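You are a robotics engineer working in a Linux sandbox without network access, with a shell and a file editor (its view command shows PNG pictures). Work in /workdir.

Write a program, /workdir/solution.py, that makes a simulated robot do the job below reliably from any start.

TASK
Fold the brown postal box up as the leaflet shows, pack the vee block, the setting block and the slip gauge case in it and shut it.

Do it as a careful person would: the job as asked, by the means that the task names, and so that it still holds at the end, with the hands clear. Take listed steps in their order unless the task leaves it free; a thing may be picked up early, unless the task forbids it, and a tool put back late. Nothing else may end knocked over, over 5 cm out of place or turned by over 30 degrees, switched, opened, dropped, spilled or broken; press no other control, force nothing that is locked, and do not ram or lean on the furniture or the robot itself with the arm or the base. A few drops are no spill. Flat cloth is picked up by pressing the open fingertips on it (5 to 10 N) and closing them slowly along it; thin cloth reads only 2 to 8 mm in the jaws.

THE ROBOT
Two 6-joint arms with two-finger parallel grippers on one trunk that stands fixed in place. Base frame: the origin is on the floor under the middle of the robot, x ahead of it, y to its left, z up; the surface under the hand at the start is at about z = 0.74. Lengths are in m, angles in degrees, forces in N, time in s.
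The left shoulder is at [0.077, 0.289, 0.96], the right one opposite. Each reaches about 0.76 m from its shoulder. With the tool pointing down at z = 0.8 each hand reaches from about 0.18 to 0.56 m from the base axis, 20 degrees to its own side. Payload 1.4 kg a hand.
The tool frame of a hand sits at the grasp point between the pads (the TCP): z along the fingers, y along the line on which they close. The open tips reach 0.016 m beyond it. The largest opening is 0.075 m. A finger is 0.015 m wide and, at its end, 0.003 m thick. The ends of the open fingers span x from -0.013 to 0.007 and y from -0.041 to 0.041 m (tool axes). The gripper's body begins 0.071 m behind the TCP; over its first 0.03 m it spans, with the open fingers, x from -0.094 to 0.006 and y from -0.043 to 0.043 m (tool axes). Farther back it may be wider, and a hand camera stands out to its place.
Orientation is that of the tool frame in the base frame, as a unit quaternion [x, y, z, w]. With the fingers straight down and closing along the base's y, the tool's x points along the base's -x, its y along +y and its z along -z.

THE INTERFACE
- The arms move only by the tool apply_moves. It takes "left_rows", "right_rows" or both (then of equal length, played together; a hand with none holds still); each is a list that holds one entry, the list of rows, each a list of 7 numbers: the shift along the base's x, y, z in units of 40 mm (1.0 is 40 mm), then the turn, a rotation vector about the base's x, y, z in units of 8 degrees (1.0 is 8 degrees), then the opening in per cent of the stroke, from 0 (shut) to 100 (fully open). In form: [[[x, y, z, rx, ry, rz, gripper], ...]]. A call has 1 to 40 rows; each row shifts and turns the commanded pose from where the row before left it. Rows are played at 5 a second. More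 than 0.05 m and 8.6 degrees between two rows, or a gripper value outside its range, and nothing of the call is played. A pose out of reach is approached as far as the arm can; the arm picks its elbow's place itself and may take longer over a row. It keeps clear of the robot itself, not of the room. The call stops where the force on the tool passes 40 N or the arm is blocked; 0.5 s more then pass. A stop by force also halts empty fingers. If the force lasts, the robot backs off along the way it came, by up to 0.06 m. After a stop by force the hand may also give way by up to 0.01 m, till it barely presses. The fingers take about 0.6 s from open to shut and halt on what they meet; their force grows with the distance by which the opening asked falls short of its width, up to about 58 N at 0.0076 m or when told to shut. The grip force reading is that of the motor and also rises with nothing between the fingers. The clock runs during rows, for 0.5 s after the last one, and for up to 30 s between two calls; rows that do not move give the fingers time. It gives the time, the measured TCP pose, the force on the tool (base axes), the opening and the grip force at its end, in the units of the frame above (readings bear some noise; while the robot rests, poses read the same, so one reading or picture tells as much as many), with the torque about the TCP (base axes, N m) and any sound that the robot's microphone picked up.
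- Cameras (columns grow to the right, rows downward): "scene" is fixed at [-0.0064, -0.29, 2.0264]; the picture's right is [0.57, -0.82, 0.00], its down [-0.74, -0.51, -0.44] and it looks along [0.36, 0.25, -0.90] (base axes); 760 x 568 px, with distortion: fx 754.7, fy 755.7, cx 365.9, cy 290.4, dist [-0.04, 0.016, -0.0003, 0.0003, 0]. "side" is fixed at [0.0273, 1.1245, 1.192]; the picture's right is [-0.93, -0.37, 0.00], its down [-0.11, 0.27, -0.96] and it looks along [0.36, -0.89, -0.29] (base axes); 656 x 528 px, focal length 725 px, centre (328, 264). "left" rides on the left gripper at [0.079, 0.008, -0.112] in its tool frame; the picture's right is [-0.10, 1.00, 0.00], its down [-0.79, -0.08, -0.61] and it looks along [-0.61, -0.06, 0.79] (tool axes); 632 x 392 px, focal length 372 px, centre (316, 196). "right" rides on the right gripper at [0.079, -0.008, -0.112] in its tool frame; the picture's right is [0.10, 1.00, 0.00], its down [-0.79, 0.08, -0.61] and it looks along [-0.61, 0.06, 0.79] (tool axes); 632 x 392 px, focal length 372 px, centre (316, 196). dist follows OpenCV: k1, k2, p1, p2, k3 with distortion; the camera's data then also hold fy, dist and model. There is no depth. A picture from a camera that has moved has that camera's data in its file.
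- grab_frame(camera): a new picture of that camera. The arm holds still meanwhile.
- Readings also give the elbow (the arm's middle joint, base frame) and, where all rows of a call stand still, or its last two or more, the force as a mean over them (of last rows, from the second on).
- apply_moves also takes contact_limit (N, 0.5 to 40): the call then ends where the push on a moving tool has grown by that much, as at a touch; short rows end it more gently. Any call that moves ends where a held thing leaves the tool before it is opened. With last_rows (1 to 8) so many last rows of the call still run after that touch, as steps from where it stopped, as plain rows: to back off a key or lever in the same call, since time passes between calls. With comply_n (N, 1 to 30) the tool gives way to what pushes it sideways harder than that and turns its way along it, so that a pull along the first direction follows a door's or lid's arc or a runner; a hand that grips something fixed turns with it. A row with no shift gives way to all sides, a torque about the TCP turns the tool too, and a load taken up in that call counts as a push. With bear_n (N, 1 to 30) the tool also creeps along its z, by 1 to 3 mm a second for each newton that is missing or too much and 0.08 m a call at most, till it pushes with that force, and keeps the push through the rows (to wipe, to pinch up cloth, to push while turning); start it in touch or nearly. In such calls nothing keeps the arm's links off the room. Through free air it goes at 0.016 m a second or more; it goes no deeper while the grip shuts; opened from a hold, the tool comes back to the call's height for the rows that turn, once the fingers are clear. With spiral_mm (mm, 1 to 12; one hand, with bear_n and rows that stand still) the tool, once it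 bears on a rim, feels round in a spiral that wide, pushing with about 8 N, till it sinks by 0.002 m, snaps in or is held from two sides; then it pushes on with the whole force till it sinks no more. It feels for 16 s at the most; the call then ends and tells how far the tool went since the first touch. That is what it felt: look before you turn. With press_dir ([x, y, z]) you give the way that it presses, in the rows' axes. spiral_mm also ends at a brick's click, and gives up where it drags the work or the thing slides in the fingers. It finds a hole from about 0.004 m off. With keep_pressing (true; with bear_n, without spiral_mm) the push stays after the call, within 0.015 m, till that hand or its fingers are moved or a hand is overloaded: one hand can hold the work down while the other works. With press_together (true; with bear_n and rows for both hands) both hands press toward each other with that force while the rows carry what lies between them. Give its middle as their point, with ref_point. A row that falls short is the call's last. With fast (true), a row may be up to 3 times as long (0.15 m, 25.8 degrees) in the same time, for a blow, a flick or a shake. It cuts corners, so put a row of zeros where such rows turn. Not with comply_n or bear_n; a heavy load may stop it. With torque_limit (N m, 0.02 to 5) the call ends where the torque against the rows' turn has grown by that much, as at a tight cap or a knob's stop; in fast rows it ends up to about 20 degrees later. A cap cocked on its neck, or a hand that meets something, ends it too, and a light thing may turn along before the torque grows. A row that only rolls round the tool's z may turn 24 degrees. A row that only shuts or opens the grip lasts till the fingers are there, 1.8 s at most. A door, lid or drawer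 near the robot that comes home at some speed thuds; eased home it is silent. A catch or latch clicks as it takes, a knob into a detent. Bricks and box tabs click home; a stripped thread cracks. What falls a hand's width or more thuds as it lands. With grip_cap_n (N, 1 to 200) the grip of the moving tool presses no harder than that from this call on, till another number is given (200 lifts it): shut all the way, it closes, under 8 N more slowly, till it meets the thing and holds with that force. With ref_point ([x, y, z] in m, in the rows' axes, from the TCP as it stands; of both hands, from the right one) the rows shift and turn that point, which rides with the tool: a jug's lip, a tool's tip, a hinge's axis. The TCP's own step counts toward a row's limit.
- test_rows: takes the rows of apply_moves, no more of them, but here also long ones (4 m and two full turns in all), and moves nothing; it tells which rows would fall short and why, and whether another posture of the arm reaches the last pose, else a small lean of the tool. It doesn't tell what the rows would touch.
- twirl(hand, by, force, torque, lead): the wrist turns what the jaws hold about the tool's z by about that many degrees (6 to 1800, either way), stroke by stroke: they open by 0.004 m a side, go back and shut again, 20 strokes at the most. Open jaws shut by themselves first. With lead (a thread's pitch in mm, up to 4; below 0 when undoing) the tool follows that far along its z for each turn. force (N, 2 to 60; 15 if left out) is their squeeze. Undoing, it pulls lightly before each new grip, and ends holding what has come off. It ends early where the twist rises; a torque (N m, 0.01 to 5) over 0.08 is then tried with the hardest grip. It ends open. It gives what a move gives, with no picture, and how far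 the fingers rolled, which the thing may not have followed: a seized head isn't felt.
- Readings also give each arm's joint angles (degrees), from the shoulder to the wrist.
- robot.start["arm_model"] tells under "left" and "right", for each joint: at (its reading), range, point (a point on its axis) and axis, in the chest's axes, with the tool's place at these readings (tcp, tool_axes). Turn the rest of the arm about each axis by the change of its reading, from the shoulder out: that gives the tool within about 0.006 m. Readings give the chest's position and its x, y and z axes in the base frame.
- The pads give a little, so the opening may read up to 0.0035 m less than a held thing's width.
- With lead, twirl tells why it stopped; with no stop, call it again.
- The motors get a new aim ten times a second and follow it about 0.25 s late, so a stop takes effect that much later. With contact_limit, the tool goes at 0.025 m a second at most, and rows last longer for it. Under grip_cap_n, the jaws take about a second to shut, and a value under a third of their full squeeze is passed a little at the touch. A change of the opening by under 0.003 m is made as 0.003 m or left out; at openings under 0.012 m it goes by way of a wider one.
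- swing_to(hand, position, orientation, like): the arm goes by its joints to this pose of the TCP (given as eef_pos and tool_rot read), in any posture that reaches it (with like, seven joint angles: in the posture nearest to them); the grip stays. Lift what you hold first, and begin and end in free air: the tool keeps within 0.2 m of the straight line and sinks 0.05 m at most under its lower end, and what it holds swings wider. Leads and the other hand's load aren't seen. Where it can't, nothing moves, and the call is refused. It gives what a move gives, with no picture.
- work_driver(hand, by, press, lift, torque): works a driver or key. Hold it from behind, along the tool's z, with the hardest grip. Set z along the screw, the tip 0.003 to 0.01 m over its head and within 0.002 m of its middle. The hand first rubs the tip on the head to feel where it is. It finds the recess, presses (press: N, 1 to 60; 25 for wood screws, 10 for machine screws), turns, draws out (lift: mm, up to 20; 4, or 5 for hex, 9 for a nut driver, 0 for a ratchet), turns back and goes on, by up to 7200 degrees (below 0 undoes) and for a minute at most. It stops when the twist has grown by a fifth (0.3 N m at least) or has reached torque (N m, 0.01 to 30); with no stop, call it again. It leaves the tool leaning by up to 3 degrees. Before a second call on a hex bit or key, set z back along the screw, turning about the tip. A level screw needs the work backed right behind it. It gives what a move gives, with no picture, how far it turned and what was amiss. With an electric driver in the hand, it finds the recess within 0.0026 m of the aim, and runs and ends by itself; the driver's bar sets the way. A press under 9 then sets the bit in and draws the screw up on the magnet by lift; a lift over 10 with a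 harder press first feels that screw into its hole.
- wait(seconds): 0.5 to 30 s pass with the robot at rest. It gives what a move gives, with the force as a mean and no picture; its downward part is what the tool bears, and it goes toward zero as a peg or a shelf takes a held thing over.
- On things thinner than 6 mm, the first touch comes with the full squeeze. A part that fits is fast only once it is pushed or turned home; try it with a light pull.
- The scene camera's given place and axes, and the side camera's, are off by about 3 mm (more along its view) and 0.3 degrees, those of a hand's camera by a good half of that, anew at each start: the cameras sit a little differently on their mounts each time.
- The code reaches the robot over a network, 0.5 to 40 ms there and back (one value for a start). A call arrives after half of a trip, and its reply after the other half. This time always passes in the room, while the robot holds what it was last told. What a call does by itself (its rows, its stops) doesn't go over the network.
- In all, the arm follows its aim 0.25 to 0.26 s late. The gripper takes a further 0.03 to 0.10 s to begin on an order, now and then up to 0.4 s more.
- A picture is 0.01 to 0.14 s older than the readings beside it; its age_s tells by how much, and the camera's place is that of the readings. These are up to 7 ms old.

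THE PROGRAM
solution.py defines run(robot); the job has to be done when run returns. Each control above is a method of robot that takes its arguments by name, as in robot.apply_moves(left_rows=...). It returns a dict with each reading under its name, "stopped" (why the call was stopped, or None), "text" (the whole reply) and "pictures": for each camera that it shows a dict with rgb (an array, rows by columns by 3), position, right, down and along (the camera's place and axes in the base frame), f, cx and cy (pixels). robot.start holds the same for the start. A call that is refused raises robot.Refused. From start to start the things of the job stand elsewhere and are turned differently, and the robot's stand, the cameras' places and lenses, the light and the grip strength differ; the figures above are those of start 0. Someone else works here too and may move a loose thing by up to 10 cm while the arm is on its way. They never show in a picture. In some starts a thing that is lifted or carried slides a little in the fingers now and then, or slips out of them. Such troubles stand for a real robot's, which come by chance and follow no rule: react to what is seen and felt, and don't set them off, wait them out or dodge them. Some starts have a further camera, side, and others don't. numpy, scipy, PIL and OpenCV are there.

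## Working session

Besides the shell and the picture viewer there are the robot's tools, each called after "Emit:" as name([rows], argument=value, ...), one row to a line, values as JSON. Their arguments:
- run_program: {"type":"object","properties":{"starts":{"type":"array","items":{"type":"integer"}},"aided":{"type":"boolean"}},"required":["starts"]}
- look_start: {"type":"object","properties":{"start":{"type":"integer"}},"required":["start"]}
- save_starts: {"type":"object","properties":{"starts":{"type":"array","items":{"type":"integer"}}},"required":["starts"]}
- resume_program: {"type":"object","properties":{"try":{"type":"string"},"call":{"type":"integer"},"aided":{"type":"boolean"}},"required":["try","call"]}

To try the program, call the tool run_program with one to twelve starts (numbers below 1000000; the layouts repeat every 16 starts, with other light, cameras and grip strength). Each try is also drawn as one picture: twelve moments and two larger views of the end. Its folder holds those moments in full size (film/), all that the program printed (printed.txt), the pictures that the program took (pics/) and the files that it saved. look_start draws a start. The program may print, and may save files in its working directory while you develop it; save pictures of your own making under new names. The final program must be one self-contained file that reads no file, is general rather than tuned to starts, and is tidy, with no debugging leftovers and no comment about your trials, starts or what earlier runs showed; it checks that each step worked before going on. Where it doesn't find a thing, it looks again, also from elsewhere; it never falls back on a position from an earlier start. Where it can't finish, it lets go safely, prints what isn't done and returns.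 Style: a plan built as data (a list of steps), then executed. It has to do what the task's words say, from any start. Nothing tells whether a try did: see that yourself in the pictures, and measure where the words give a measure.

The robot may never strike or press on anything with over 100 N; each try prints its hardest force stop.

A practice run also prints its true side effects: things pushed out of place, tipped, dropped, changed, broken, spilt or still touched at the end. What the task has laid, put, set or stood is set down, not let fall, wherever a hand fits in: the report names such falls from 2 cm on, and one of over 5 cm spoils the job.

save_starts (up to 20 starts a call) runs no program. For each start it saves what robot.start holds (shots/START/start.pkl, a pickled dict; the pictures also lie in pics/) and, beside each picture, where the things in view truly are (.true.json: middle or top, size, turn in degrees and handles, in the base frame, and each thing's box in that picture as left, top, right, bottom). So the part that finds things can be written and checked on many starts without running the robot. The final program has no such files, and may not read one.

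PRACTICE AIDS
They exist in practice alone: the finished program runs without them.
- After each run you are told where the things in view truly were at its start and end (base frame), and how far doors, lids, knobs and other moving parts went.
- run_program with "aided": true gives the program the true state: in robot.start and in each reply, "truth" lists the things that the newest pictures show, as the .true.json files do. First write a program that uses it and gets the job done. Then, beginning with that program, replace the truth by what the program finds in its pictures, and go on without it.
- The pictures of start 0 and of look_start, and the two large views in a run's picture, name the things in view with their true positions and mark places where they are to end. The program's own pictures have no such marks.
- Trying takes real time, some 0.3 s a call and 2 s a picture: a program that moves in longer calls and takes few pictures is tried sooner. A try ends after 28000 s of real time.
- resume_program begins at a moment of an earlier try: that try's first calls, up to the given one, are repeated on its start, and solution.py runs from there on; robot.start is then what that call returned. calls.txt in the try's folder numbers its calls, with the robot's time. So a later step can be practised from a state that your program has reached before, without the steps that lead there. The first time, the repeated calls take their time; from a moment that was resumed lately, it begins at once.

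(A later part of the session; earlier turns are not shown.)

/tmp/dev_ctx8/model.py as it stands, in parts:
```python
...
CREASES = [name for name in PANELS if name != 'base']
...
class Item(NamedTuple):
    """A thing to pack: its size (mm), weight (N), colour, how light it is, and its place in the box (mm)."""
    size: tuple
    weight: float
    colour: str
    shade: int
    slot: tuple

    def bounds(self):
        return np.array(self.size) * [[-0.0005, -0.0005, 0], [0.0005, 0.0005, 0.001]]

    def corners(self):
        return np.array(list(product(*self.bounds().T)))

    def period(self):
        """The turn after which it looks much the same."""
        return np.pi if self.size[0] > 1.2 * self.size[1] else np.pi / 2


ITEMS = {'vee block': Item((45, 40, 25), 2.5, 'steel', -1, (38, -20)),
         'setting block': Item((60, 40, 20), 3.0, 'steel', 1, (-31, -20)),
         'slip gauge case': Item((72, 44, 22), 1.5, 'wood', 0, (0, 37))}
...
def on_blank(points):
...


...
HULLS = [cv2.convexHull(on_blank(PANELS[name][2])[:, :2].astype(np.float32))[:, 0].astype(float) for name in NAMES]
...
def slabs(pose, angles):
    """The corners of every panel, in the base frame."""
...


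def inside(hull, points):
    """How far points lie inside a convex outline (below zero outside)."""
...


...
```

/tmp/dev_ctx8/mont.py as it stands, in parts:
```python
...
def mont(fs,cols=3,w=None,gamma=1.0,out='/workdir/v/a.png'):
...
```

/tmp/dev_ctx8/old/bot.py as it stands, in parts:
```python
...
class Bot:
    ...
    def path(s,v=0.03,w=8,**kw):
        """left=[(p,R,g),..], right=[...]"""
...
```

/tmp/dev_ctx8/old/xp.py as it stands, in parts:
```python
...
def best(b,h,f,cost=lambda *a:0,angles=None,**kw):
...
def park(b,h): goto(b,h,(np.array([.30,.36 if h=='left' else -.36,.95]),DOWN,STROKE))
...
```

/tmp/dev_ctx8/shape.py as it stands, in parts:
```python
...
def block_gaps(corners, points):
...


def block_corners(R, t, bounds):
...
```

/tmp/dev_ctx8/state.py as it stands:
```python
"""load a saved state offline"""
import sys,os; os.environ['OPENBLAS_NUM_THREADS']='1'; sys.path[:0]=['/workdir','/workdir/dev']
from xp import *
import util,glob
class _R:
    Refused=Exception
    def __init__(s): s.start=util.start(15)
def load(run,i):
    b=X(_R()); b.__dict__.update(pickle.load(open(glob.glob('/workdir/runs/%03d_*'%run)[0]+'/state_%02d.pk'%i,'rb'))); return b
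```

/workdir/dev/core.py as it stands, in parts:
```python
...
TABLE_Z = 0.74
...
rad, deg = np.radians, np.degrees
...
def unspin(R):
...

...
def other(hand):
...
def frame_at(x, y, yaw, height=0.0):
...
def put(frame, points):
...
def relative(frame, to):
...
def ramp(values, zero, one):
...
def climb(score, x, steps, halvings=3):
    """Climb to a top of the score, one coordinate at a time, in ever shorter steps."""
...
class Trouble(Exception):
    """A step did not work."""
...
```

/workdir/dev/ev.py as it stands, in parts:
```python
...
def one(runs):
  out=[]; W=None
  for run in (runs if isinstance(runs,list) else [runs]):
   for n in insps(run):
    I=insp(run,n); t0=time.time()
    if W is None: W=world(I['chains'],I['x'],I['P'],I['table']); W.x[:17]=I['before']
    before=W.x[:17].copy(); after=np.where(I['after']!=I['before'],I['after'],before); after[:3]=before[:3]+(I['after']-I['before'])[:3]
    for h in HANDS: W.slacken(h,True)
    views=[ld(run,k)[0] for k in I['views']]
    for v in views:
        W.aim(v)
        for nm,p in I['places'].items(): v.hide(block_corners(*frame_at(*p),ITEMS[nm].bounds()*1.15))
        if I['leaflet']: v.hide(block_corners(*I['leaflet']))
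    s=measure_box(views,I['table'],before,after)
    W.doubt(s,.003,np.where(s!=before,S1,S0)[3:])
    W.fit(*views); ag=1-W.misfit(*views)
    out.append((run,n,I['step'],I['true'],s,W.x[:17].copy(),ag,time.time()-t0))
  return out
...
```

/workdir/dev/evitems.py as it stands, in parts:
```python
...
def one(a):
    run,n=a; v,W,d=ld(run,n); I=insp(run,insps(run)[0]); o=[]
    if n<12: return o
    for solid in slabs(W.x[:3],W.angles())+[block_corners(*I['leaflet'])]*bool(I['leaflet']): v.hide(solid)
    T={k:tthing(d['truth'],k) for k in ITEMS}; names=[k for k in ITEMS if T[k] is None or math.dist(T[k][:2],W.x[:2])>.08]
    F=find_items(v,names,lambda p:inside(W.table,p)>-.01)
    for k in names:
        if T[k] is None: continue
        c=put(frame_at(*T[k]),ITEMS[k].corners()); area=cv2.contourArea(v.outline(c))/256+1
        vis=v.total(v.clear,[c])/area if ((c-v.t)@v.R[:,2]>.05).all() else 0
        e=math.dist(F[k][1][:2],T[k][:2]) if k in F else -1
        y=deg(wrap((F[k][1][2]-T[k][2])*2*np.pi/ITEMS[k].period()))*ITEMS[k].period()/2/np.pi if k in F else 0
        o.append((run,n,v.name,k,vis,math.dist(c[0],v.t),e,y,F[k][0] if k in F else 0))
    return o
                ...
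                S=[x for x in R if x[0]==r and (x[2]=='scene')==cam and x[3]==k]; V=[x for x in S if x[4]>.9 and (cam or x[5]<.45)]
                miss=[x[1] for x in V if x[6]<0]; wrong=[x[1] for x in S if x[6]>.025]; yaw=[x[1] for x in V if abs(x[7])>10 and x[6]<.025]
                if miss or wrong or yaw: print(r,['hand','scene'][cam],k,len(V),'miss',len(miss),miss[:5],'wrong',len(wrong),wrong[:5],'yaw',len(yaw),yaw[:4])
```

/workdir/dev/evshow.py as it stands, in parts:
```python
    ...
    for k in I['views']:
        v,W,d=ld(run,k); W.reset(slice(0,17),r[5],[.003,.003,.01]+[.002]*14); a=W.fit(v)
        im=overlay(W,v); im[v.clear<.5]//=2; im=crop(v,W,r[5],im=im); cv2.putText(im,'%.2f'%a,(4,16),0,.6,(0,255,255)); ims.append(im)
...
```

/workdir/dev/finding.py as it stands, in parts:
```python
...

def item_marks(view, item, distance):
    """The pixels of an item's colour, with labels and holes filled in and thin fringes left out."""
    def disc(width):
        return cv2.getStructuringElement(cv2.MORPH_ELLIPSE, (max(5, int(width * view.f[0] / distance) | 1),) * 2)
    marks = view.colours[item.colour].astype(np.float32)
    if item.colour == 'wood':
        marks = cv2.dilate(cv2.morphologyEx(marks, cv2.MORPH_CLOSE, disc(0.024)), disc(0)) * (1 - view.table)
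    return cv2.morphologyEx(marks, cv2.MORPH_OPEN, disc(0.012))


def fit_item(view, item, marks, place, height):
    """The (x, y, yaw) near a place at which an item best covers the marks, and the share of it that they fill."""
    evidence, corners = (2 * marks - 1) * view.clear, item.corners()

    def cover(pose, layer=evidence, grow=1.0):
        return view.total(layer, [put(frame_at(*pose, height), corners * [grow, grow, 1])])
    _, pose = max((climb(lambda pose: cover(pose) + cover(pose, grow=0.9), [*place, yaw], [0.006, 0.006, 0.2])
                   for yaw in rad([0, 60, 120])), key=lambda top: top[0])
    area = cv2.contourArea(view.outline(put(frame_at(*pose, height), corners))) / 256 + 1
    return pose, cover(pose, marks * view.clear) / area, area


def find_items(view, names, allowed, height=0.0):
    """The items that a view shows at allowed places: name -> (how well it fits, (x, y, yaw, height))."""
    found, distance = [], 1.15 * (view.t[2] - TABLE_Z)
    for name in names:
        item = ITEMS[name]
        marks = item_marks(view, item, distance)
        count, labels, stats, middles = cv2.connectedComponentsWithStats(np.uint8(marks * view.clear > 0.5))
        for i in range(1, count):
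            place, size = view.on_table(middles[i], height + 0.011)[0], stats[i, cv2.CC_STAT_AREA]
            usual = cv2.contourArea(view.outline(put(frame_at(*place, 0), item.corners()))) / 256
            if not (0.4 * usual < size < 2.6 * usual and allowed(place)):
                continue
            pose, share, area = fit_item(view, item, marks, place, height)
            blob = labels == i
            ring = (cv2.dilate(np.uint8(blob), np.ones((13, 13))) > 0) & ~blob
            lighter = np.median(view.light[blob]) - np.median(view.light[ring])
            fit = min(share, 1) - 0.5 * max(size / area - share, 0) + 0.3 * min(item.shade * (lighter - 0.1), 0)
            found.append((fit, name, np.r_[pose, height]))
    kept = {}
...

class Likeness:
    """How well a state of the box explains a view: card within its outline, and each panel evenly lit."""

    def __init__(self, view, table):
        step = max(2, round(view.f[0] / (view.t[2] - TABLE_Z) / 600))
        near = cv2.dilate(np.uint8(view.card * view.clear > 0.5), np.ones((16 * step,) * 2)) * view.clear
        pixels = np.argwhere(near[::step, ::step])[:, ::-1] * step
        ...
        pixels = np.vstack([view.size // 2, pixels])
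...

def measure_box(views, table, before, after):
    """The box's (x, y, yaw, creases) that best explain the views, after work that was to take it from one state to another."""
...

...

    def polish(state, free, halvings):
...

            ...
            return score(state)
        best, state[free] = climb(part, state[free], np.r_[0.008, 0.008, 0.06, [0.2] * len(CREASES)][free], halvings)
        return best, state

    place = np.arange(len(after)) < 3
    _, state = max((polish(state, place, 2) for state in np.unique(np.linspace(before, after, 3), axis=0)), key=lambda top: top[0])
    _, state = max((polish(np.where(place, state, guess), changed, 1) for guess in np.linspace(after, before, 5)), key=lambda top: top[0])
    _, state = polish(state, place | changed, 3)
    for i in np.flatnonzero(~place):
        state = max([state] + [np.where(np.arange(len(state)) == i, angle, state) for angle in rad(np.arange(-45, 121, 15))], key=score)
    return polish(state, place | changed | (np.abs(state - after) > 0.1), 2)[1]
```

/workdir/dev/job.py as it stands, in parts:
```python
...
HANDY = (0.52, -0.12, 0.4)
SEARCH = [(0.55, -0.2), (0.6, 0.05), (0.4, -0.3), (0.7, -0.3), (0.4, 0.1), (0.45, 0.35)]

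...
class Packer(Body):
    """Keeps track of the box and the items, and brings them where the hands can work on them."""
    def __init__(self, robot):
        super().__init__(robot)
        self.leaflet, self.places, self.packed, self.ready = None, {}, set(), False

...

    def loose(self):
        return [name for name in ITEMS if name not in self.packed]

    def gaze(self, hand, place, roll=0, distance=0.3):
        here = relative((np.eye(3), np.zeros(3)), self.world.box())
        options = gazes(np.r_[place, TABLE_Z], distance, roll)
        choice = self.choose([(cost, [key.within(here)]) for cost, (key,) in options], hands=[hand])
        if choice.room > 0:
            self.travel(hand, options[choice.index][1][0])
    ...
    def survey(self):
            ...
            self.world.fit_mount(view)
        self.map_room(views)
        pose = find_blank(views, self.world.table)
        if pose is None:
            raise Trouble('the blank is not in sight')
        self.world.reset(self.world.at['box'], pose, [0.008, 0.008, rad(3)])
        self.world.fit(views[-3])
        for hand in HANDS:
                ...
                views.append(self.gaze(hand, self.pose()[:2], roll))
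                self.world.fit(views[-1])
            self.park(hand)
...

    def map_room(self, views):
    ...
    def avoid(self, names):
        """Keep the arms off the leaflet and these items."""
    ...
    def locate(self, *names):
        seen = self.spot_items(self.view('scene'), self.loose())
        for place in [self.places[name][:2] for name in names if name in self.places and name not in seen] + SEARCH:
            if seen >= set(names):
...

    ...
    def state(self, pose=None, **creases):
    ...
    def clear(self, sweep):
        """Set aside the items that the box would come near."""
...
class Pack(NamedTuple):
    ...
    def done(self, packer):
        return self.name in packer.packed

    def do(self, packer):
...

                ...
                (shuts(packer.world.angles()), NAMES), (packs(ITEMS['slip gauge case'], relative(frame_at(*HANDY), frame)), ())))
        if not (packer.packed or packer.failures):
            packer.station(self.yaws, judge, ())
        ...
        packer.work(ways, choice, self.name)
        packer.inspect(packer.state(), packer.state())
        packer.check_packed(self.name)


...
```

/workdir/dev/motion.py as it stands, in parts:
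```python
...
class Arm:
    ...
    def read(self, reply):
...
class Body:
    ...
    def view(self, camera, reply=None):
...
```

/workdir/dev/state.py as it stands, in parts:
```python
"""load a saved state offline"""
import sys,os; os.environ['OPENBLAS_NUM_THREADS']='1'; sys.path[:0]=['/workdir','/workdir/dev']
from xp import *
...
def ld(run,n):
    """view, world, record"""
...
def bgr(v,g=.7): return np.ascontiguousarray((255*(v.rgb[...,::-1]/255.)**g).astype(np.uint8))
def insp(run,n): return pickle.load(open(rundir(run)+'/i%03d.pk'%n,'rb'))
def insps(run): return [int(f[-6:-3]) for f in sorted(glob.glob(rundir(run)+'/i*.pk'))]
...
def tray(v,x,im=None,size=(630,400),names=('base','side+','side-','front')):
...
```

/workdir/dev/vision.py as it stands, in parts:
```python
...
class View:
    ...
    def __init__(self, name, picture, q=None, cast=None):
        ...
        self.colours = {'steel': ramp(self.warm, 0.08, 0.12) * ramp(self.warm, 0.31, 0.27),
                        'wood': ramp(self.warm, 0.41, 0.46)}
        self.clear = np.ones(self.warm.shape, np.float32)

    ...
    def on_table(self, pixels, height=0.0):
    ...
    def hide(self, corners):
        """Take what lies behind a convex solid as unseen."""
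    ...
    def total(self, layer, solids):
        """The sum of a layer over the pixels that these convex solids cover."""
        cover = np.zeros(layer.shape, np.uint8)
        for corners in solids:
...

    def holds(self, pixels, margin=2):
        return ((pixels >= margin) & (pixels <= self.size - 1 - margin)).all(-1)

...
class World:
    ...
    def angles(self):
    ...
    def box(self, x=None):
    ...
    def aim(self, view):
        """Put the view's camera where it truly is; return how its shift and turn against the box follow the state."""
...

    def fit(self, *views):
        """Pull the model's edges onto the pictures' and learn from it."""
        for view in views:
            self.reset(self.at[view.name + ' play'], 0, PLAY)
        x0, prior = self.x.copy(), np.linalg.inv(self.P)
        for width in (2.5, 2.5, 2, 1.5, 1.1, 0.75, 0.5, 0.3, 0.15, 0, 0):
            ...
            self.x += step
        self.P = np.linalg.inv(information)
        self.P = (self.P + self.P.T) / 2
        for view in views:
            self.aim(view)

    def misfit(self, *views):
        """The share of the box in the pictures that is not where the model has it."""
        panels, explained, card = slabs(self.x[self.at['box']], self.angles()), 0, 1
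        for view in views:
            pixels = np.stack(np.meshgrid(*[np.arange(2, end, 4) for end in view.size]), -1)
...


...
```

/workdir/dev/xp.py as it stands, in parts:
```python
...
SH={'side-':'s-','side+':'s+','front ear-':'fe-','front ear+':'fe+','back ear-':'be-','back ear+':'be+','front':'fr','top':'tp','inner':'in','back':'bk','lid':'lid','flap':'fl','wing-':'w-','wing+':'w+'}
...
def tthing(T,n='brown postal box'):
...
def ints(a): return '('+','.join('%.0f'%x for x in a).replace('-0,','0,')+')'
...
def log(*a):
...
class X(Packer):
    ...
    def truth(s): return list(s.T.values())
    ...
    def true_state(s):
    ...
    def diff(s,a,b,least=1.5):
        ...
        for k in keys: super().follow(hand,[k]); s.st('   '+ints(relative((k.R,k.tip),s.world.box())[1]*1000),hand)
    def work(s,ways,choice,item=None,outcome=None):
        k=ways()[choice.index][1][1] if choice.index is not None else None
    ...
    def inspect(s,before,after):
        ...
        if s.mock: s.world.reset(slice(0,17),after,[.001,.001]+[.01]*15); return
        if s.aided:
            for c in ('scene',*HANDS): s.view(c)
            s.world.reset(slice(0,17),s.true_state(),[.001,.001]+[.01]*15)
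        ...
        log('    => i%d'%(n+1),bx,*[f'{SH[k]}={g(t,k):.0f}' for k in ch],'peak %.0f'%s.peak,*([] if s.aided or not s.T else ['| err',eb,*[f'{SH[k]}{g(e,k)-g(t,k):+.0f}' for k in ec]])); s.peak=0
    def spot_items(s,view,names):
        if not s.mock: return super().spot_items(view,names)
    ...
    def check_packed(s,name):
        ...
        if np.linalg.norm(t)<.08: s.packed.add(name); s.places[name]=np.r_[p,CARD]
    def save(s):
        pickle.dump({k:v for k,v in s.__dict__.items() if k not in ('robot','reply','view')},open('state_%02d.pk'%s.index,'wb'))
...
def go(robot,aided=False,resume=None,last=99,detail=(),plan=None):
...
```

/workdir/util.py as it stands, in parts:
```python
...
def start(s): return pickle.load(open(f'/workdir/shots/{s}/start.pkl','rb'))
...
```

View /workdir/v/a.png

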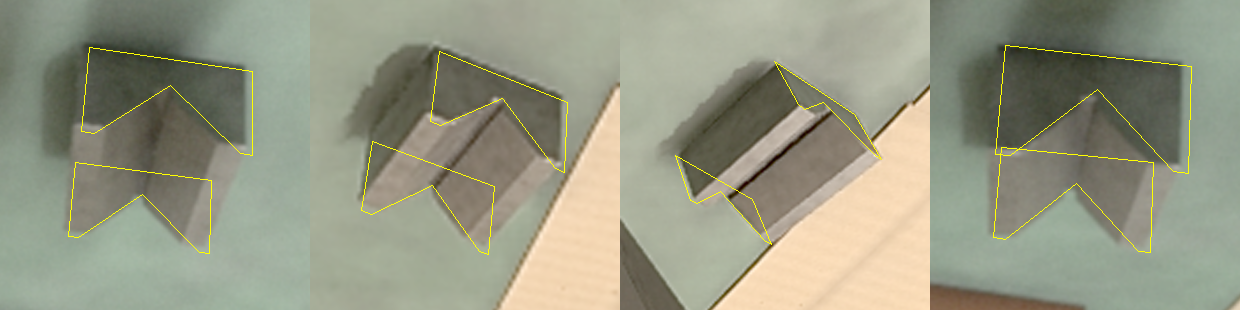

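```bash
cd /workdir; python3 - <<'E'
s=open('dev/model.py').read()
s=s.replace('''how light it is, and its place in the box (mm)."""''','''how light it is, its place in the box and its groove (mm)."""''')
s=s.replace("    slot: tuple\n","    slot: tuple\n    groove: tuple = ()\n")
s=s.replace('''    def period(self):''','''    def faces(self):
        """The corners of its upper faces."""
        x, y, z = np.array(self.size) / [2, 2, 1]
        ridge = [(-y, z), *self.groove, (y, z)]
        return np.array([[(end, *point) for point in pair for end in (-x, x)] for pair in zip(ridge, ridge[1:])]) / 1000

    def period(self):''')
s=s.replace("(38, -20)),","(38, -20), ((-14, 25), (0, 10), (14, 25))),")
open('dev/model.py','w').write(s)
s=open('dev/finding.py').read()
a=s.index("def item_marks"); b=s.index("class Likeness")
s=s[:a]+'''def item_marks(view, item, distance):
    """The pixels of an item's colour, with labels and holes filled in and thin fringes left out."""
    def disc(width):
        return cv2.getStructuringElement(cv2.MORPH_ELLIPSE, (max(5, int(width * view.f[0] / distance) | 1),) * 2)
    marks = view.colours[item.colour].astype(np.float32)
    if item.colour == 'wood':
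        marks = cv2.dilate(cv2.morphologyEx(marks, cv2.MORPH_CLOSE, disc(0.024)), disc(0)) * (1 - view.table)
    return cv2.morphologyEx(marks, cv2.MORPH_OPEN, disc(0.007))


def fit_item(view, item, place, height):
    """How well, and at which (x, y, yaw, height) near a place, an item fits the view. Its upright faces mirror
    their surroundings, so they need only be dark."""
    marks, faces = item_marks(view, item, math.dist(view.t, [*place, TABLE_Z])) * view.clear, item.faces()
    solids = np.concatenate([faces, faces * [1, 1, 0]], 1)

    def total(layer, pose, parts):
        return view.total(layer, put(frame_at(*pose, height), parts))

    def mean(layer, weight, pose, parts):
        return total(layer * weight, pose, parts) / (total(weight, pose, parts) + 1)
    ground = view.card if height else view.table
    darker = np.log(mean(np.exp(3 * view.light), ground * view.clear, [*place, 0], solids * [3, 3, 1]) + 1) / 3 - view.light
    above, beside = 2 * marks - view.clear, 2 * np.maximum(marks, 0.55 * view.clear * ramp(darker, 0.3, 0.6)) - view.clear
    _, pose = max((climb(lambda pose: total(above, pose, faces) + total(beside, pose, solids), [*place, yaw], [0.006, 0.006, 0.2])
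                   for yaw in rad([0, 45, 90, 135])), key=lambda top: top[0])
    whole = cv2.contourArea(view.outline(put(frame_at(*pose, height), item.corners()))) / 256 + 1
    seen = total(view.clear, pose, item.corners()[None]) / whole
    spill = (total(marks, pose, item.corners()[None] * [1.5, 1.5, 1]) - total(marks, pose, solids)) / whole
    shade = item.shade * (-0.1 - mean(darker, marks, pose, faces))
    return mean(marks, view.clear, pose, faces) - 0.5 * spill + 0.3 * min(shade, 0) + min(seen - 0.7, 0), np.r_[pose, height]


def find_items(view, names, allowed, known):
    """Where a view shows these items on the table, at allowed places; each is likelier where it was known to be."""
    found, kept = [], {}
    for name in names:
        item = ITEMS[name]
        marks = item_marks(view, item, 1.4 * (view.t[2] - TABLE_Z))
        _, _, stats, middles = cv2.connectedComponentsWithStats(np.uint8(marks * view.clear > 0.5))
        for place, size in zip(view.on_table(middles, 0.018)[1:], stats[1:, cv2.CC_STAT_AREA]):
            usual = cv2.contourArea(view.outline(put(frame_at(*place, 0), item.corners()))) / 256
            if 0.25 * usual < size < 2.6 * usual and allowed(place):
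                fit, pose = fit_item(view, item, place, 0.0)
                found.append((fit + 0.15 * (name in known and math.dist(pose[:2], known[name][:2]) < 0.025), name, pose))
    for fit, name, pose in sorted(found, key=lambda entry: -entry[0]):
        if fit > 0.6 and name not in kept and all(math.dist(pose[:2], taken[:2]) > 0.03 for _, taken in kept.values()):
            kept[name] = fit, pose
    return kept


'''+s[b:]
open('dev/finding.py','w').write(s)
s=open('dev/vision.py').read()
a=s.index("        cover = np.zeros(layer.shape, np.uint8)"); b=s.index("    def holds")
s=s[:a]+'''        outlines = [self.outline(corners) for corners in solids]
        low, high = (np.clip(end(np.vstack(outlines)[:, 0], 0) // 16 + more, 0, self.size) for end, more in ((np.min, 0), (np.max, 2)))
        cover = np.zeros((high - low)[::-1] + 1, np.uint8)
        for outline in outlines:
            cv2.fillConvexPoly(cover, np.int32(outline - 16 * low), 1, shift=4)
        return float((layer[low[1]:high[1], low[0]:high[0]] * cover[:-1, :-1]).sum())

'''+s[b:]
open('dev/vision.py','w').write(s)
E
sed -i 's/>-.01)/>-.01,{})/' dev/evitems.py dev/showitems.py; sed -i 's/if miss or wrong or yaw: print(\(.*\))$/if miss or wrong or yaw or (V and not cam): print(\1,"fit %.2f"%min([x[8] for x in V if x[6]>0]+[1]))/' dev/evitems.py; time python3 dev/evitems.py '[(87,13),(87,6),(87,0),(87,2),84]'
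```

```text
(87, 13) scene vee block 0 miss 0 [] wrong 51 [18, 21, 30, 33, 38] yaw 0 [] fit 1.00
(87, 13) scene setting block 0 miss 0 [] wrong 4 [232, 235, 238, 241] yaw 0 [] fit 1.00
(87, 13) hand vee block 53 miss 0 [] wrong 6 [15, 22, 157, 173, 181] yaw 0 [] fit 0.95
(87, 13) hand setting block 50 miss 0 [] wrong 2 [22, 89] yaw 0 [] fit 0.92
(87, 13) hand slip gauge case 23 miss 0 [] wrong 1 [22] yaw 0 [] fit 0.92
(87, 6) hand vee block 33 miss 0 [] wrong 20 [17, 41, 67, 69, 73] yaw 0 [] fit 0.93
(87, 6) hand setting block 0 miss 0 [] wrong 15 [25, 71, 77, 94, 100] yaw 0 [] fit 1.00
(87, 6) hand slip gauge case 32 miss 0 [] wrong 0 [] yaw 1 [107] fit 0.80
(87, 0) hand vee block 8 miss 0 [] wrong 3 [79, 83, 152] yaw 0 [] fit 0.90
(87, 0) hand setting block 2 miss 0 [] wrong 4 [29, 33, 45, 87] yaw 0 [] fit 0.96
(87, 0) hand slip gauge case 2 miss 0 [] wrong 0 [] yaw 0 [] fit 0.96
(87, 2) hand vee block 0 miss 0 [] wrong 2 [17, 112] yaw 0 [] fit 1.00
(87, 2) hand setting block 2 miss 0 [] wrong 0 [] yaw 0 [] fit 0.99
(87, 2) hand slip gauge case 2 miss 0 [] wrong 1 [45] yaw 0 [] fit 0.99
84 scene slip gauge case 36 miss 14 [151, 155, 158, 161, 164] wrong 0 [] yaw 0 [] fit 0.92
84 hand vee block 1 miss 0 [] wrong 0 [] yaw 0 [] fit 0.93
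84 hand setting block 2 miss 0 [] wrong 2 [114, 138] yaw 0 [] fit 0.97
84 hand slip gauge case 12 miss 0 [] wrong 0 [] yaw 0 [] fit 0.96
real	1m1.821s
user	1m56.127s
sys	0m5.508s
```

```bash
cd /workdir; cat > /tmp/a.py <<'E'
import sys; sys.path.insert(0,'/workdir/dev')
from state import *
ims=[]
for run,n in eval(sys.argv[1]):
    v,W,d=ld(run,n); I=insp(run,insps(run)[0])
    for solid in slabs(W.x[:3],W.angles())+[block_corners(*I['leaflet'])]*bool(I['leaflet']): v.hide(solid)
    im=bgr(v); im[v.clear<.5,0]=200
    for nm,(f,q) in find_items(v,ITEMS,lambda p:inside(W.table,p)>-.01,{}).items():
        o=v.outline(put(frame_at(*q),ITEMS[nm].corners())); col=[(0,0,255),(0,255,0),(255,0,0)][list(ITEMS).index(nm)]
        cv2.polylines(im,[o],True,col,2,shift=4); cv2.putText(im,'%.2f'%f,tuple(np.clip(o[0,0]//16,25,v.size-60).tolist()),0,.9,(0,255,255),2)
    ims.append(cv2.resize(im,(420,270)))
mont(ims,3)
E
python3 /tmp/a.py '[((87,13),18),((87,13),157),((87,6),67),((87,6),71),((87,0),29),((87,13),22)]'; cp /tmp/a.py dev/showfound.py
```

```text
(no output)
```

View /workdir/v/a.png

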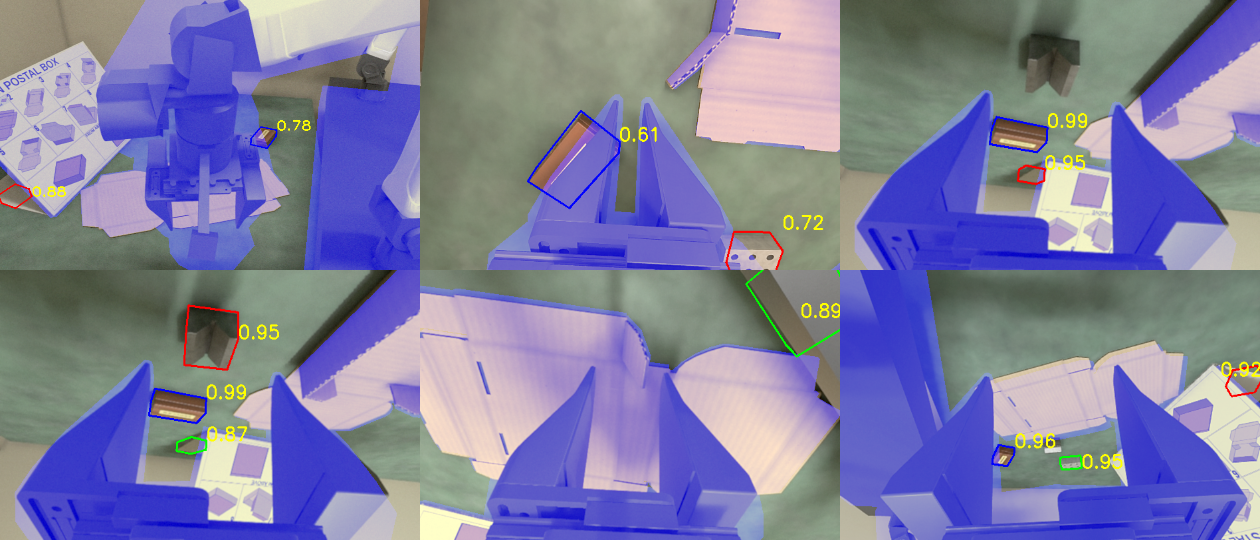

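```bash
cd /workdir; python3 - <<'E'
s=open('dev/finding.py').read()
a=s.index("    whole = cv2.contourArea"); b=s.index("def find_items")
s=s[:a]+'''    hulls = item.corners()[None], item.corners()[None] * [1.6, 1.6, 1]
    inner, outer = (np.array([cv2.contourArea(view.outline(put(frame_at(*pose, height), hull[0]))) / 256,
                              total(view.clear, pose, hull), total(marks, pose, hull)]) for hull in hulls)
    seen, (_, around, spill) = inner[1] / (inner[0] + 1), (outer - inner) / (outer[0] - inner[0] + 1)
    shade = item.shade * (-0.1 - mean(darker, marks, pose, faces))
    doubt = 0.8 * spill / (around + 0.05) + 0.3 * max(-shade, 0) + max(0.8 - seen, 0) + 0.4 * max(0.7 - around, 0)
    return mean(marks, view.clear, pose, faces) - doubt, np.r_[pose, height]


'''+s[b:]
s=s.replace("if fit > 0.6 and name","if fit > 0.68 and name").replace("and allowed(place):","and allowed(place) and math.dist(view.t[:2], place) < 1.5 * (view.t[2] - TABLE_Z):")
open('dev/finding.py','w').write(s)
s=open('dev/state.py').read()
s+='''
def allowed(W,I):
    def f(place):
        if I['leaflet']:
            R,t,bounds=I['leaflet']
            if block_gaps(bounds,(np.r_[place,TABLE_Z]+np.linspace(0,.25,11)[:,None]*UP-t)@R).min()<.025: return False
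        return inside(W.table,place)>0
    return f
'''
open('dev/state.py','w').write(s)
E
sed -i 's/lambda p:inside(W.table,p)>-.01/allowed(W,I)/' dev/evitems.py dev/showitems.py dev/showfound.py; sed -i "s/wrong=\[x\[1\] for/wrong=['%d:%.2f'%(x[1],x[8]) for/; s/ or (V and not cam)//" dev/evitems.py; time python3 dev/evitems.py '[(87,13),(87,6),(87,0),(87,2),84]'
```

```text
(87, 13) hand vee block 53 miss 1 [161] wrong 0 [] yaw 0 [] fit 0.94
(87, 6) hand vee block 33 miss 8 [105, 107, 109, 111, 113] wrong 0 [] yaw 0 [] fit 0.91
(87, 6) hand slip gauge case 32 miss 32 [67, 69, 71, 73, 75] wrong 0 [] yaw 0 [] fit 1.00
(87, 0) hand vee block 8 miss 1 [100] wrong 0 [] yaw 0 [] fit 0.89
(87, 0) hand slip gauge case 2 miss 1 [100] wrong 0 [] yaw 0 [] fit 0.98
(87, 2) hand setting block 2 miss 1 [17] wrong 0 [] yaw 0 [] fit 0.99
84 scene slip gauge case 36 miss 14 [151, 155, 158, 161, 164] wrong 0 [] yaw 0 [] fit 0.92
84 hand setting block 2 miss 0 [] wrong 1 ['114:0.82'] yaw 0 [] fit 0.89
real	0m52.350s
user	1m36.228s
sys	0m4.825s
```

```bash
cd /workdir; sed -i 's/math.dist(view.t\[:2\], place) < 1.5 \* (view.t\[2\] - TABLE_Z)/math.dist(view.t[:2], place) < max(0.3, 1.3 * (view.t[2] - TABLE_Z))/' dev/finding.py; cat > /tmp/a.py <<'E'
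import sys; sys.path.insert(0,'/workdir/dev')
from state import *
ims=[]
for run in [(87,13),(87,0),84]:
    n=[n for n in insps(run) if 'pack' in insp(run,n)['step']][-1]; I=insp(run,n)
    for k in I['views']:
        v,W,d=ld(run,k); W.doubt(I['true'],.003,1); W.fit(v); im=bgr(v); o=[]
        for nm,it in ITEMS.items():
            f,q=fit_item(v,it,put(W.box(),np.array([*it.slot,0])/1000)[:2],CARD)
            a,b=relative(frame_at(*q),W.box()),relative(frame_at(*tthing(d['truth'],nm)),frame_at(*I['true'][:3]))
            o.append('%.2f'%f+ints((a[1]-b[1])[:2]*1000)); cv2.polylines(im,[v.outline(put(frame_at(*q),it.corners()))],True,(255,0,0),1,shift=4)
        print(run,v.name,*o)
        mk=np.uint8(255*np.dstack([ramp(v.yellow,.15,.35),v.colours['steel'],ramp(v.warm,.35,.7)]))
        ims+=[tray(v,I['true'],i,(210,210),('base',))[0] for i in (im,mk)]
mont(ims,6)
E
python3 /tmp/a.py; cp /tmp/a.py dev/showpacked.py
```

```text
(87, 13) scene -1.08(11,10) -1.11(2,6) -1.08(7,-0)
(87, 13) left 0.62(-52,-1) 0.87(4,-2) 0.82(1,-1)
(87, 13) right 0.51(-61,7) 0.68(-1,3) 0.70(-2,8)
(87, 0) scene 0.89(1,-0) 0.97(0,1) 0.89(3,-0)
(87, 0) left 0.80(1,-5) 0.98(0,-3) 0.73(-1,-1)
(87, 0) right 0.65(0,13) 0.76(-1,12) 0.91(-1,3)
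84 scene 0.96(-2,-0) 0.94(-6,2) 0.18(-253,292)
84 left 0.81(0,-2) 0.97(0,-4) 0.73(-145,181)
84 right 0.64(0,9) 0.67(0,3) 0.25(-120,322)
```

View /workdir/v/a.png

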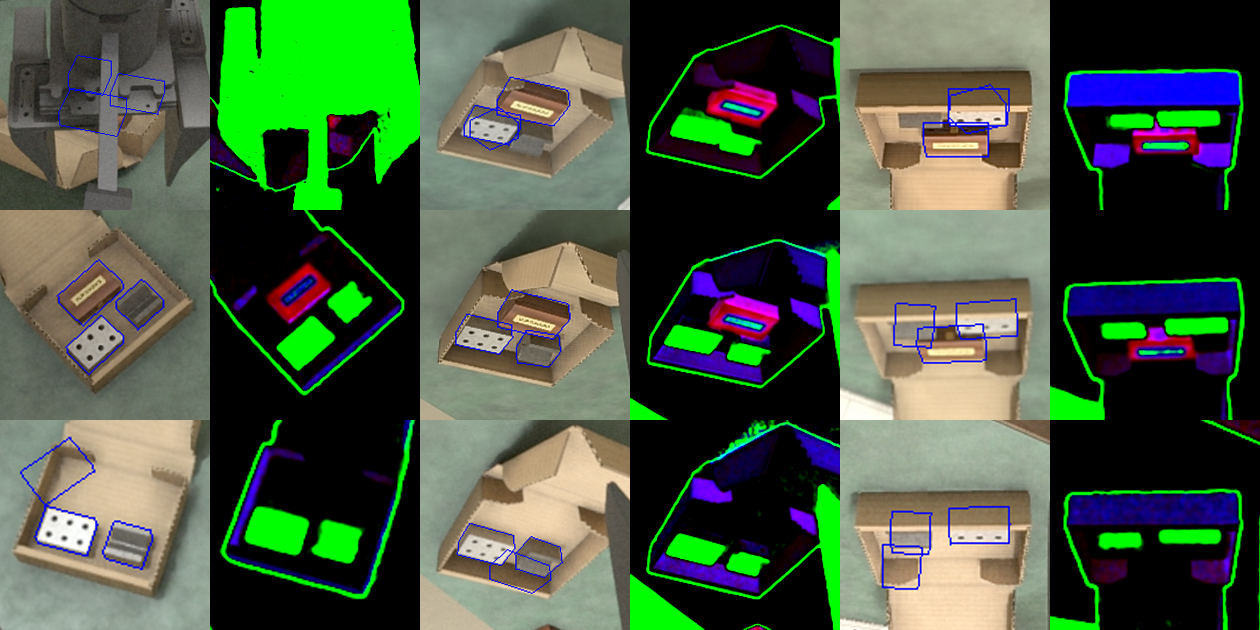

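```bash
cd /workdir; python3 - <<'E'
s=open('dev/vision.py').read()
s=s.replace("'wood': ramp(self.warm, 0.41, 0.46)}","'wood': ramp(self.warm - np.maximum(self.yellow - 0.12, 0), 0.41, 0.46)}")
open('dev/vision.py','w').write(s)
s=open('dev/finding.py').read()
a=s.index("def find_items"); b=s.index("class Likeness")
s=s[:a]+'''def find_items(view, allowed, level, known):
    """Where a view shows items, at allowed places and on what lies there; each is likelier where it was known to be."""
    found = {}
    while True:
        fits = []
        for name in set(ITEMS) - set(found):
            item = ITEMS[name]
            marks = item_marks(view, item, 1.4 * (view.t[2] - TABLE_Z))
            _, _, stats, middles = cv2.connectedComponentsWithStats(np.uint8(marks * view.clear > 0.5))
            for place, size in zip(view.on_table(middles, 0.018)[1:], stats[1:, cv2.CC_STAT_AREA]):
                usual = cv2.contourArea(view.outline(put(frame_at(*place, 0), item.corners()))) / 256
                steep = math.dist(view.t[:2], place) < max(0.3, 1.3 * (view.t[2] - TABLE_Z))
                if 0.25 * usual < size < 3 * usual and steep and allowed(place):
                    fit, pose = fit_item(view, item, place, level(place))
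                    fits.append((fit + 0.15 * (name in known and math.dist(pose[:2], known[name][:2]) < 0.025), name, pose))
        fit, name, pose = max(fits, key=lambda entry: entry[0], default=(0, None, None))
        if fit < 0.68:
            return found
        found[name] = pose
        view.hide(put(frame_at(*pose), ITEMS[name].corners()))


'''+s[b:]
s=s.replace("def measure_box(views, table, before, after):","def measure_box(views, table, before, after, lost):")
s=s.replace("""    _, state = max((polish(state, place, 2) for state in np.unique(np.linspace(before, after, 3), axis=0)), key=lambda top: top[0])
    _, state = max((polish(np.where(place, state, guess), changed, 1) for guess in np.linspace(after, before, 5)), key=lambda top: top[0])
    _, state = polish(state, place | changed, 3)
""","""    guesses = np.unique(np.linspace(before, after, 3), axis=0)
    if lost:
        jumps = np.pad(list(product(*[np.arange(-0.12, 0.13, 0.06)] * 2, rad(np.arange(-180, 180, 30)))), ((0, 0), (0, len(CREASES))))
        guesses = sorted((guess + jump for guess in guesses[::2] for jump in jumps), key=score)[-8:]
    state = best(guesses, place, 2)
    state = best([np.where(place, state, guess) for guess in np.linspace(after, before, 5)], changed, 1)
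    state = best([state], place | changed, 3)
""")
s=s.replace("""    place = np.arange(len(after)) < 3
""","""    def best(states, free, halvings):
        return max((polish(state, free, halvings) for state in states), key=lambda top: top[0])[1]

    place = np.arange(len(after)) < 3
""").replace("    return polish(state, place | changed | (np.abs(state - after) > 0.1), 2)[1]","    return best([state], place | changed | (np.abs(state - after) > 0.1), 2)")
s=s.replace("        best, state[free] = climb(part","        top, state[free] = climb(part").replace("        return best, state\n","        return top, state\n")
open('dev/finding.py','w').write(s)

s=open('dev/job.py').read()
s=s.replace("self.leaflet, self.places, self.packed, self.ready = None, {}, set(), False","self.leaflet, self.places, self.ready = None, {}, False")
s=s.replace("""    def loose(self):
        return [name for name in ITEMS if name not in self.packed]
""","""    def loose(self):
        return [name for name in ITEMS if self.places[name][3] == 0]

    def packed(self, name):
        \"\"\"Whether an item lies in its own place in the box, clear of where the wings and the flap go.\"\"\"
        corners = put(relative(frame_at(*self.places[name]), self.world.box()), ITEMS[name].corners())[:, :2]
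        return block_gaps(ROOM, corners).max() == 0 and math.dist(1000 * corners.mean(0), ITEMS[name].slot) < 15
""")
a=s.index("    def spot_items"); b=s.index("    def work(")
s=s[:a]+'''    def spot_items(self, view):
        """Note where the view shows items, on the table or in the box, and tell which it shows."""
        def allowed(place):
            if self.leaflet:
                R, t, bounds = self.leaflet
                if block_gaps(bounds, (np.linspace([*place, TABLE_Z], [*place, 1], 12) - t) @ R).min() < 0.025:
                    return False
            return inside(self.world.table, place) > 0 or level(place)

        def level(place):
            return CARD * (inside(HULLS[0], relative(frame_at(*place, 0), self.world.box())[1][:2]) > 0)
        if self.leaflet:
            view.hide(block_corners(*self.leaflet))
        found = find_items(view, allowed, level, self.places)
        self.places.update(found)
        return set(found)

    def locate(self, *names):
        self.park_both()
        seen = self.spot_items(self.view('scene'))
        for i, place in enumerate([self.places[name][:2] for name in names if name in self.places and name not in seen] + SEARCH):
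            if seen >= set(names):
                break
            hand = 'left' if place[1] > 0.06 else 'right'
            self.park(other(hand))
            seen |= self.spot_items(self.gaze(hand, place, 30 * ((self.failures + 1) % 3 - 1)))
        self.avoid(self.places)
        self.park_both()
        if not seen >= set(names):
            raise Trouble(f'the {(set(names) - seen).pop()} is not in sight')

    def park_both(self):
        for hand in HANDS:
            self.park(hand)

    def box_view(self, camera):
        view = self.view(camera)
        for name, place in self.places.items():
            view.hide(put(frame_at(*place), 1.2 * ITEMS[name].corners()))
        if self.leaflet:
            view.hide(block_corners(*self.leaflet))
        return view

    def inspect(self, before, after):
        """Measure the box after work that was to take it from one state to another."""
        self.park_both()
        views, world = [self.box_view(camera) for camera in CAMERAS], self.world
        for lost, tolerance in ((False, 0.08), (True, 0.3)):
            state = measure_box(views, world.table, before, after, lost)
            world.doubt(state, 0.003, np.where(state != before, 5, 1)[3:])
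            if world.fit(views, tolerance):
                return
        raise Trouble('the box does not look as it should')

    def sight(self, hand, item=None):
        """Look from close by, and check that the box or the item is still where it was."""
        if item is None:
            self.world.doubt(self.state(), 0.002, 2)
            if not self.world.fit([self.box_view(hand)], 0.12 + 0.05 * self.failures):
                raise Trouble('the box has been moved')
            return
        was, period = self.places[item], ITEMS[item].period()
        if item not in self.spot_items(self.view(hand)):
            raise Trouble(f'the {item} is gone from its place')
        now = self.places[item]
        now[2] -= period * round((now[2] - was[2]) / period)
        if math.dist(now[:2], was[:2]) > 0.02 or abs(now[2] - was[2]) > rad(12):
            raise Trouble(f'the {item} has been moved')

'''+s[b:]
s=s.replace("self.world.fit(views[-3])","self.world.fit(views[-3:-2])").replace("self.world.fit(views[-1])","self.world.fit(views[-1:])")
s=s.replace("        self.map_room(views)\n        self.locate(*ITEMS)","        self.map_room(views)\n        self.inspect(self.state(), self.state())\n        self.locate(*ITEMS)")
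s=s.replace("return self.name in packer.packed","return packer.packed(self.name)").replace("if not (packer.packed or packer.failures):","if len(packer.loose()) == len(ITEMS) and not packer.failures:")
s=s.replace("""        packer.inspect(packer.state(), packer.state())
        packer.check_packed(self.name)
""","""        packer.places[self.name] = np.r_[put(packer.world.box(), on_blank(ITEMS[self.name].slot))[:2], packer.pose()[2], CARD]
        packer.inspect(packer.state(), packer.state())
        packer.locate(self.name)
""")
s=s.replace("SEARCH = [","ROOM = np.array([[-0.074, -0.05], [0.074, 0.068]])\nSEARCH = [")
s=s.replace("for i, place in enumerate([self.places[name][:2] for name in names if name in self.places and name not in seen] + SEARCH):","for place in [self.places[name][:2] for name in names if name in self.places and name not in seen] + SEARCH:")
open('dev/job.py','w').write(s)

s=open('dev/vision.py').read()
s=s.replace('''    def fit(self, *views):
        """Pull the model's edges onto the pictures' and learn from it."""''','''    def fit(self, views, tolerance=0.3):
        """Pull the model's edges onto the pictures', and learn from it if the two then agree."""''')
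s=s.replace("""        self.P = np.linalg.inv(information)
        self.P = (self.P + self.P.T) / 2
        for view in views:
            self.aim(view)
""","""        agreed = self.misfit(views) < tolerance
        self.x, P = (self.x, np.linalg.inv(information)) if agreed else (x0, self.P)
        self.P = (P + P.T) / 2
        for view in views:
            self.aim(view)
        return agreed
""").replace("def misfit(self, *views):","def misfit(self, views):").replace("""        for view in views:
            pixels = np.stack(np.mesh""","""        for view in views:
            self.aim(view)
            pixels = np.stack(np.mesh""").replace("self.angles()), 0, 1\n","self.angles()), 500, 500\n")
open('dev/vision.py','w').write(s)

s=open('dev/xp.py').read()
a=s.index("    def spot_items"); b=s.index("    def save(s)")
s=s[:a]+'''    def spot_items(s,view):
        if not s.mock:
            r=super().spot_items(view)
            for n in r:
                if s.places[n][3] and n in s.step: R,t=relative(frame_at(*s.places[n]),s.world.box()); log('    lies at',ints([*t[:2]*1000,deg(unspin(R)[2])]),'v%d'%s.n)
            return r
        s.places.update({n:np.r_[tthing(s.truth,n),CARD*(math.dist(tthing(s.truth,n)[:2],s.pose()[:2])<.07)] for n in ITEMS}); return set(ITEMS)
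'''+s[b:]
a=s.index("        if s.aided:\n            for c in"); b=s.index("    def spot_items")
s=s[:a]+'''        try: super().inspect(before,after)
        finally: pickle.dump(dict(views=list(range(n+1,s.n+1)),before=before,after=after,x=x,P=P,table=s.world.table,leaflet=s.leaflet,chains=s.world.chains,true=s.true_state(),est=s.state(),step=s.step,places=s.places),open(f'i{n+1:03d}.pk','wb'))
        t=s.true_state(); e=s.state(); bx,ch=s.diff(np.r_[e[:3],t[3:]],np.r_[after[:3],getattr(s,'was',before)[3:]],3); s.was=t; eb,ec=s.diff(e,t,5); g=lambda x,k:deg(x[3+CREASES.index(k)])
        ec=[k for k in ec if before[3+CREASES.index(k)]!=after[3+CREASES.index(k)] or (abs(g(e,k)-g(t,k))>14 and k not in ('top','inner'))]
        log('    => i%d'%(n+1),bx,*[f'{SH[k]}={g(t,k):.0f}' for k in ch],'peak %.0f'%s.peak,*(['| err',*[f'{SH[k]}{g(e,k)-g(t,k):+.0f}' for k in ec]] if ec else [])); s.peak=0
'''+s[b:]
open('dev/xp.py','w').write(s)
s=open('dev/ev.py').read()
s=s.replace("before,after)","before,after,False)").replace("W.fit(*views); ag=1-W.misfit(*views)","W.fit(views); ag=1-W.misfit(views)")
open('dev/ev.py','w').write(s)
for f in ('evshow','showpacked'):
    s=open(f'dev/{f}.py').read().replace("a=W.fit(v)","W.fit([v],9); a=1-W.misfit([v])").replace("W.fit(v)","W.fit([v],9)"); open(f'dev/{f}.py','w').write(s)
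for f in ('evitems','showitems','showfound'):
    s=open(f'dev/{f}.py').read()
    s=s.replace("slabs(W.x[:3],W.angles())+","").replace("find_items(v,names,allowed(W,I),{})","found(v,W,I)").replace("find_items(v,ITEMS,allowed(W,I),{})","found(v,W,I)").replace("if T[k] is None or math.dist(T[k][:2],W.x[:2])>.08","")
    open(f'dev/{f}.py','w').write(s)
open('dev/state.py','a').write('''def found(v,W,I,known={}):
    c=v.clear.copy(); F=find_items(v,allowed(W,I),lambda p:CARD*(inside(HULLS[0],relative(frame_at(*p,0),W.box())[1][:2])>0),known); v.clear=c
    return {k:(fit_item(v,ITEMS[k],p[:2],p[3])[0],p) for k,p in F.items()}
''')
E
time python3 dev/evitems.py '[(87,13),(87,6),(87,0),(87,2),84]'
cat > /tmp/a.py <<'E'
import sys; sys.path.insert(0,'/workdir/dev')
from state import *
class R:
    Refused=Exception
for n in range(16):
    r=R(); r.start=util.start(n); b=Packer(r); v=b.view('scene',r.start); b.map_room([v]); T=list(util.truth(n).values()); b.world.x[:3]=tthing(T)
    c=v.clear.copy(); S=b.spot_items(v); o=[]
    for k in ITEMS:
        t=tthing(T,k)
        if t is None: o.append('?%d'%(k in S)); continue
        q=put(frame_at(*t),ITEMS[k].corners()); vis=v.total(c,[q])/(cv2.contourArea(v.outline(q))/256)
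        o.append('%.0f'%(1000*math.dist(b.places[k][:2],t[:2])) if k in S else 'miss(%.1f)'%vis)
    print(n,*o,end=' | ')
E
python3 /tmp/a.py
```

```text
(87, 13) hand vee block 57 miss 5 [161, 236, 242, 248, 253] wrong 0 [] yaw 0 [] fit 0.93
(87, 13) hand setting block 50 miss 1 [27] wrong 0 [] yaw 0 [] fit 0.88
(87, 6) hand slip gauge case 32 miss 32 [67, 69, 71, 73, 75] wrong 0 [] yaw 0 [] fit 1.00
(87, 0) scene vee block 48 miss 1 [177] wrong 0 [] yaw 0 [] fit 0.87
(87, 0) scene setting block 48 miss 1 [177] wrong 0 [] yaw 0 [] fit 0.98
(87, 0) scene slip gauge case 2 miss 1 [177] wrong 0 [] yaw 0 [] fit 0.95
(87, 0) hand vee block 9 miss 2 [100, 176] wrong 0 [] yaw 0 [] fit 0.89
(87, 0) hand slip gauge case 2 miss 1 [100] wrong 0 [] yaw 0 [] fit 0.99
(87, 2) hand setting block 2 miss 1 [17] wrong 0 [] yaw 0 [] fit 0.99
84 scene slip gauge case 36 miss 14 [151, 155, 158, 161, 164] wrong 0 [] yaw 0 [] fit 0.92
84 hand vee block 9 miss 8 [145, 154, 160, 166, 172] wrong 0 [] yaw 0 [] fit 0.92
0 miss(0.0) 6 miss(0.2) | 1 3 4 4 | 2 6 4 5 | 3 96 miss(0.6) 1 | 4 5 5 6 | 5 6 7 6 | 6 4 3 3 | 7 2 3 4 | 8 miss(0.1) 7 8 | 9 7 7 9 | 10 2 1 0 | 11 miss(0.0) 5 6 | 12 11 9 miss(0.5) | 13 miss(1.0) miss(0.4) miss(0.9) | 14 6 6 6 | 15 3 4 3 | 
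real	1m47.016s
user	3m22.618s
sys	0m7.696s
```

```bash
cd /workdir; for s in 0 2 13; do echo == $s; awk '/^15 /{p=1} /^18 /{p=0} p' runs/087_start$s/log.txt | cut -c1-170 | sed 's/ real=.*//; s/Fold.do.ways//'; done
```

```text
== 0
15 bend its top over  t=656.3 call=312
   right room 16 merit 106 (vee block 35) #5 (407,62,22)
    => i113 box(1,-1,0) s-=91 fe-=87 fr=50 tp=53 in=26 peak 23
16 roll the inner wall over  t=688.6 call=324
   right room 18 merit 106 (box 28) #5 (408,61,22)
  TEXT stopped in row 5 (right hand): the held thing left the tool; the commanded pose is now the measured one
  TEXT stopped in row 20 (right hand): the force on the tool passed its limit at 58 N (the readings are from after the stop); the commanded pose is now the measured one
roll the inner wall over: stopped in row 20 (right hand): the force on the tool passed its limit at 58 N (the readings are from after the stop); the commanded pose is now
    => i117 box(1,2,-0) tp=20 in=16 peak 22
16 roll the inner wall over  t=729.0 call=342
   right room 18 merit 103 (box 28) #5 (408,63,22)
  TEXT stopped in row 36 (right hand): the held thing left the tool; the commanded pose is now the measured one
    => i121 box(1,-1,0) fr=89 tp=76 in=102 peak 24
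17 press its tabs home  t=770.8 call=358
   right room 19 merit 116 (joints) #9 (409,62,22)
  TEXT heard: click, click
    => i125 box(0,0,0) tp=92 in=87 peak 8
== 2
15 bend its top over  t=601.1 call=272
   right room 17 merit 106 (joints 35) #5 (406,128,23)
    => i101 box(1,0,0) s+=90 fe-=87 fe+=87 fr=50 tp=54 in=26 peak 23
16 roll the inner wall over  t=634.4 call=284
   right room 16 merit 106 (joints 26) #5 (407,128,23)
  TEXT stopped in row 20 (right hand): the force on the tool passed its limit at 41 N (the readings are from after the stop); the commanded pose is now the measured one
roll the inner wall over: stopped in row 20 (right hand): the force on the tool passed its limit at 41 N (the readings are from after the stop); the commanded pose is now
    => i105 box(-3,1,0) tp=20 in=16 peak 24
16 roll the inner wall over  t=673.9 call=300
   right room 16 merit 103 (joints 27) #5 (404,128,23)
    sight v108 corr (3,-2,0)
    => i109 box(0,-2,-1) tp=52 in=64 peak 22
16 roll the inner wall over  t=713.6 call=313
   right room 16 merit 102 (box 28) #4 (405,126,22)
    => i113 box(1,-2,0) tp=32 in=73 peak 24
16 roll the inner wall over  t=753.9 call=326
   right room 16 merit 101 (box 28) #5 (407,125,22)
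  TEXT stopped in row 21 (right hand): the force on the tool passed its limit at 40 N (the readings are from after the stop); the commanded pose is now the measured one
roll the inner wall over: stopped in row 21 (right hand): the force on the tool passed its limit at 40 N (the readings are from after the stop); the commanded pose is now
    => i117 box(-3,1,0) peak 22
LEFT ['roll the inner wall over'] t=782
== 13
15 bend its top over  t=771.5 call=436
   right room 13 merit 108 (joints 33) #5 (409,61,23)
    => i174 box(-1,0,0) s-=90 fe-=86 fr=48 tp=54 in=22 peak 21
16 roll the inner wall over  t=804.4 call=448
   right room 18 merit 106 (box 28) #5 (408,61,23)
    => i178 box(1,-1,0) fr=52 tp=25 in=14 peak 21
16 roll the inner wall over  t=841.4 call=461
   right room 18 merit 103 (box 28) #5 (409,60,23)
  TEXT heard: click, click
    => i182 box(1,-1,0) fe-=90 fr=89 tp=80 in=99 peak 22
```

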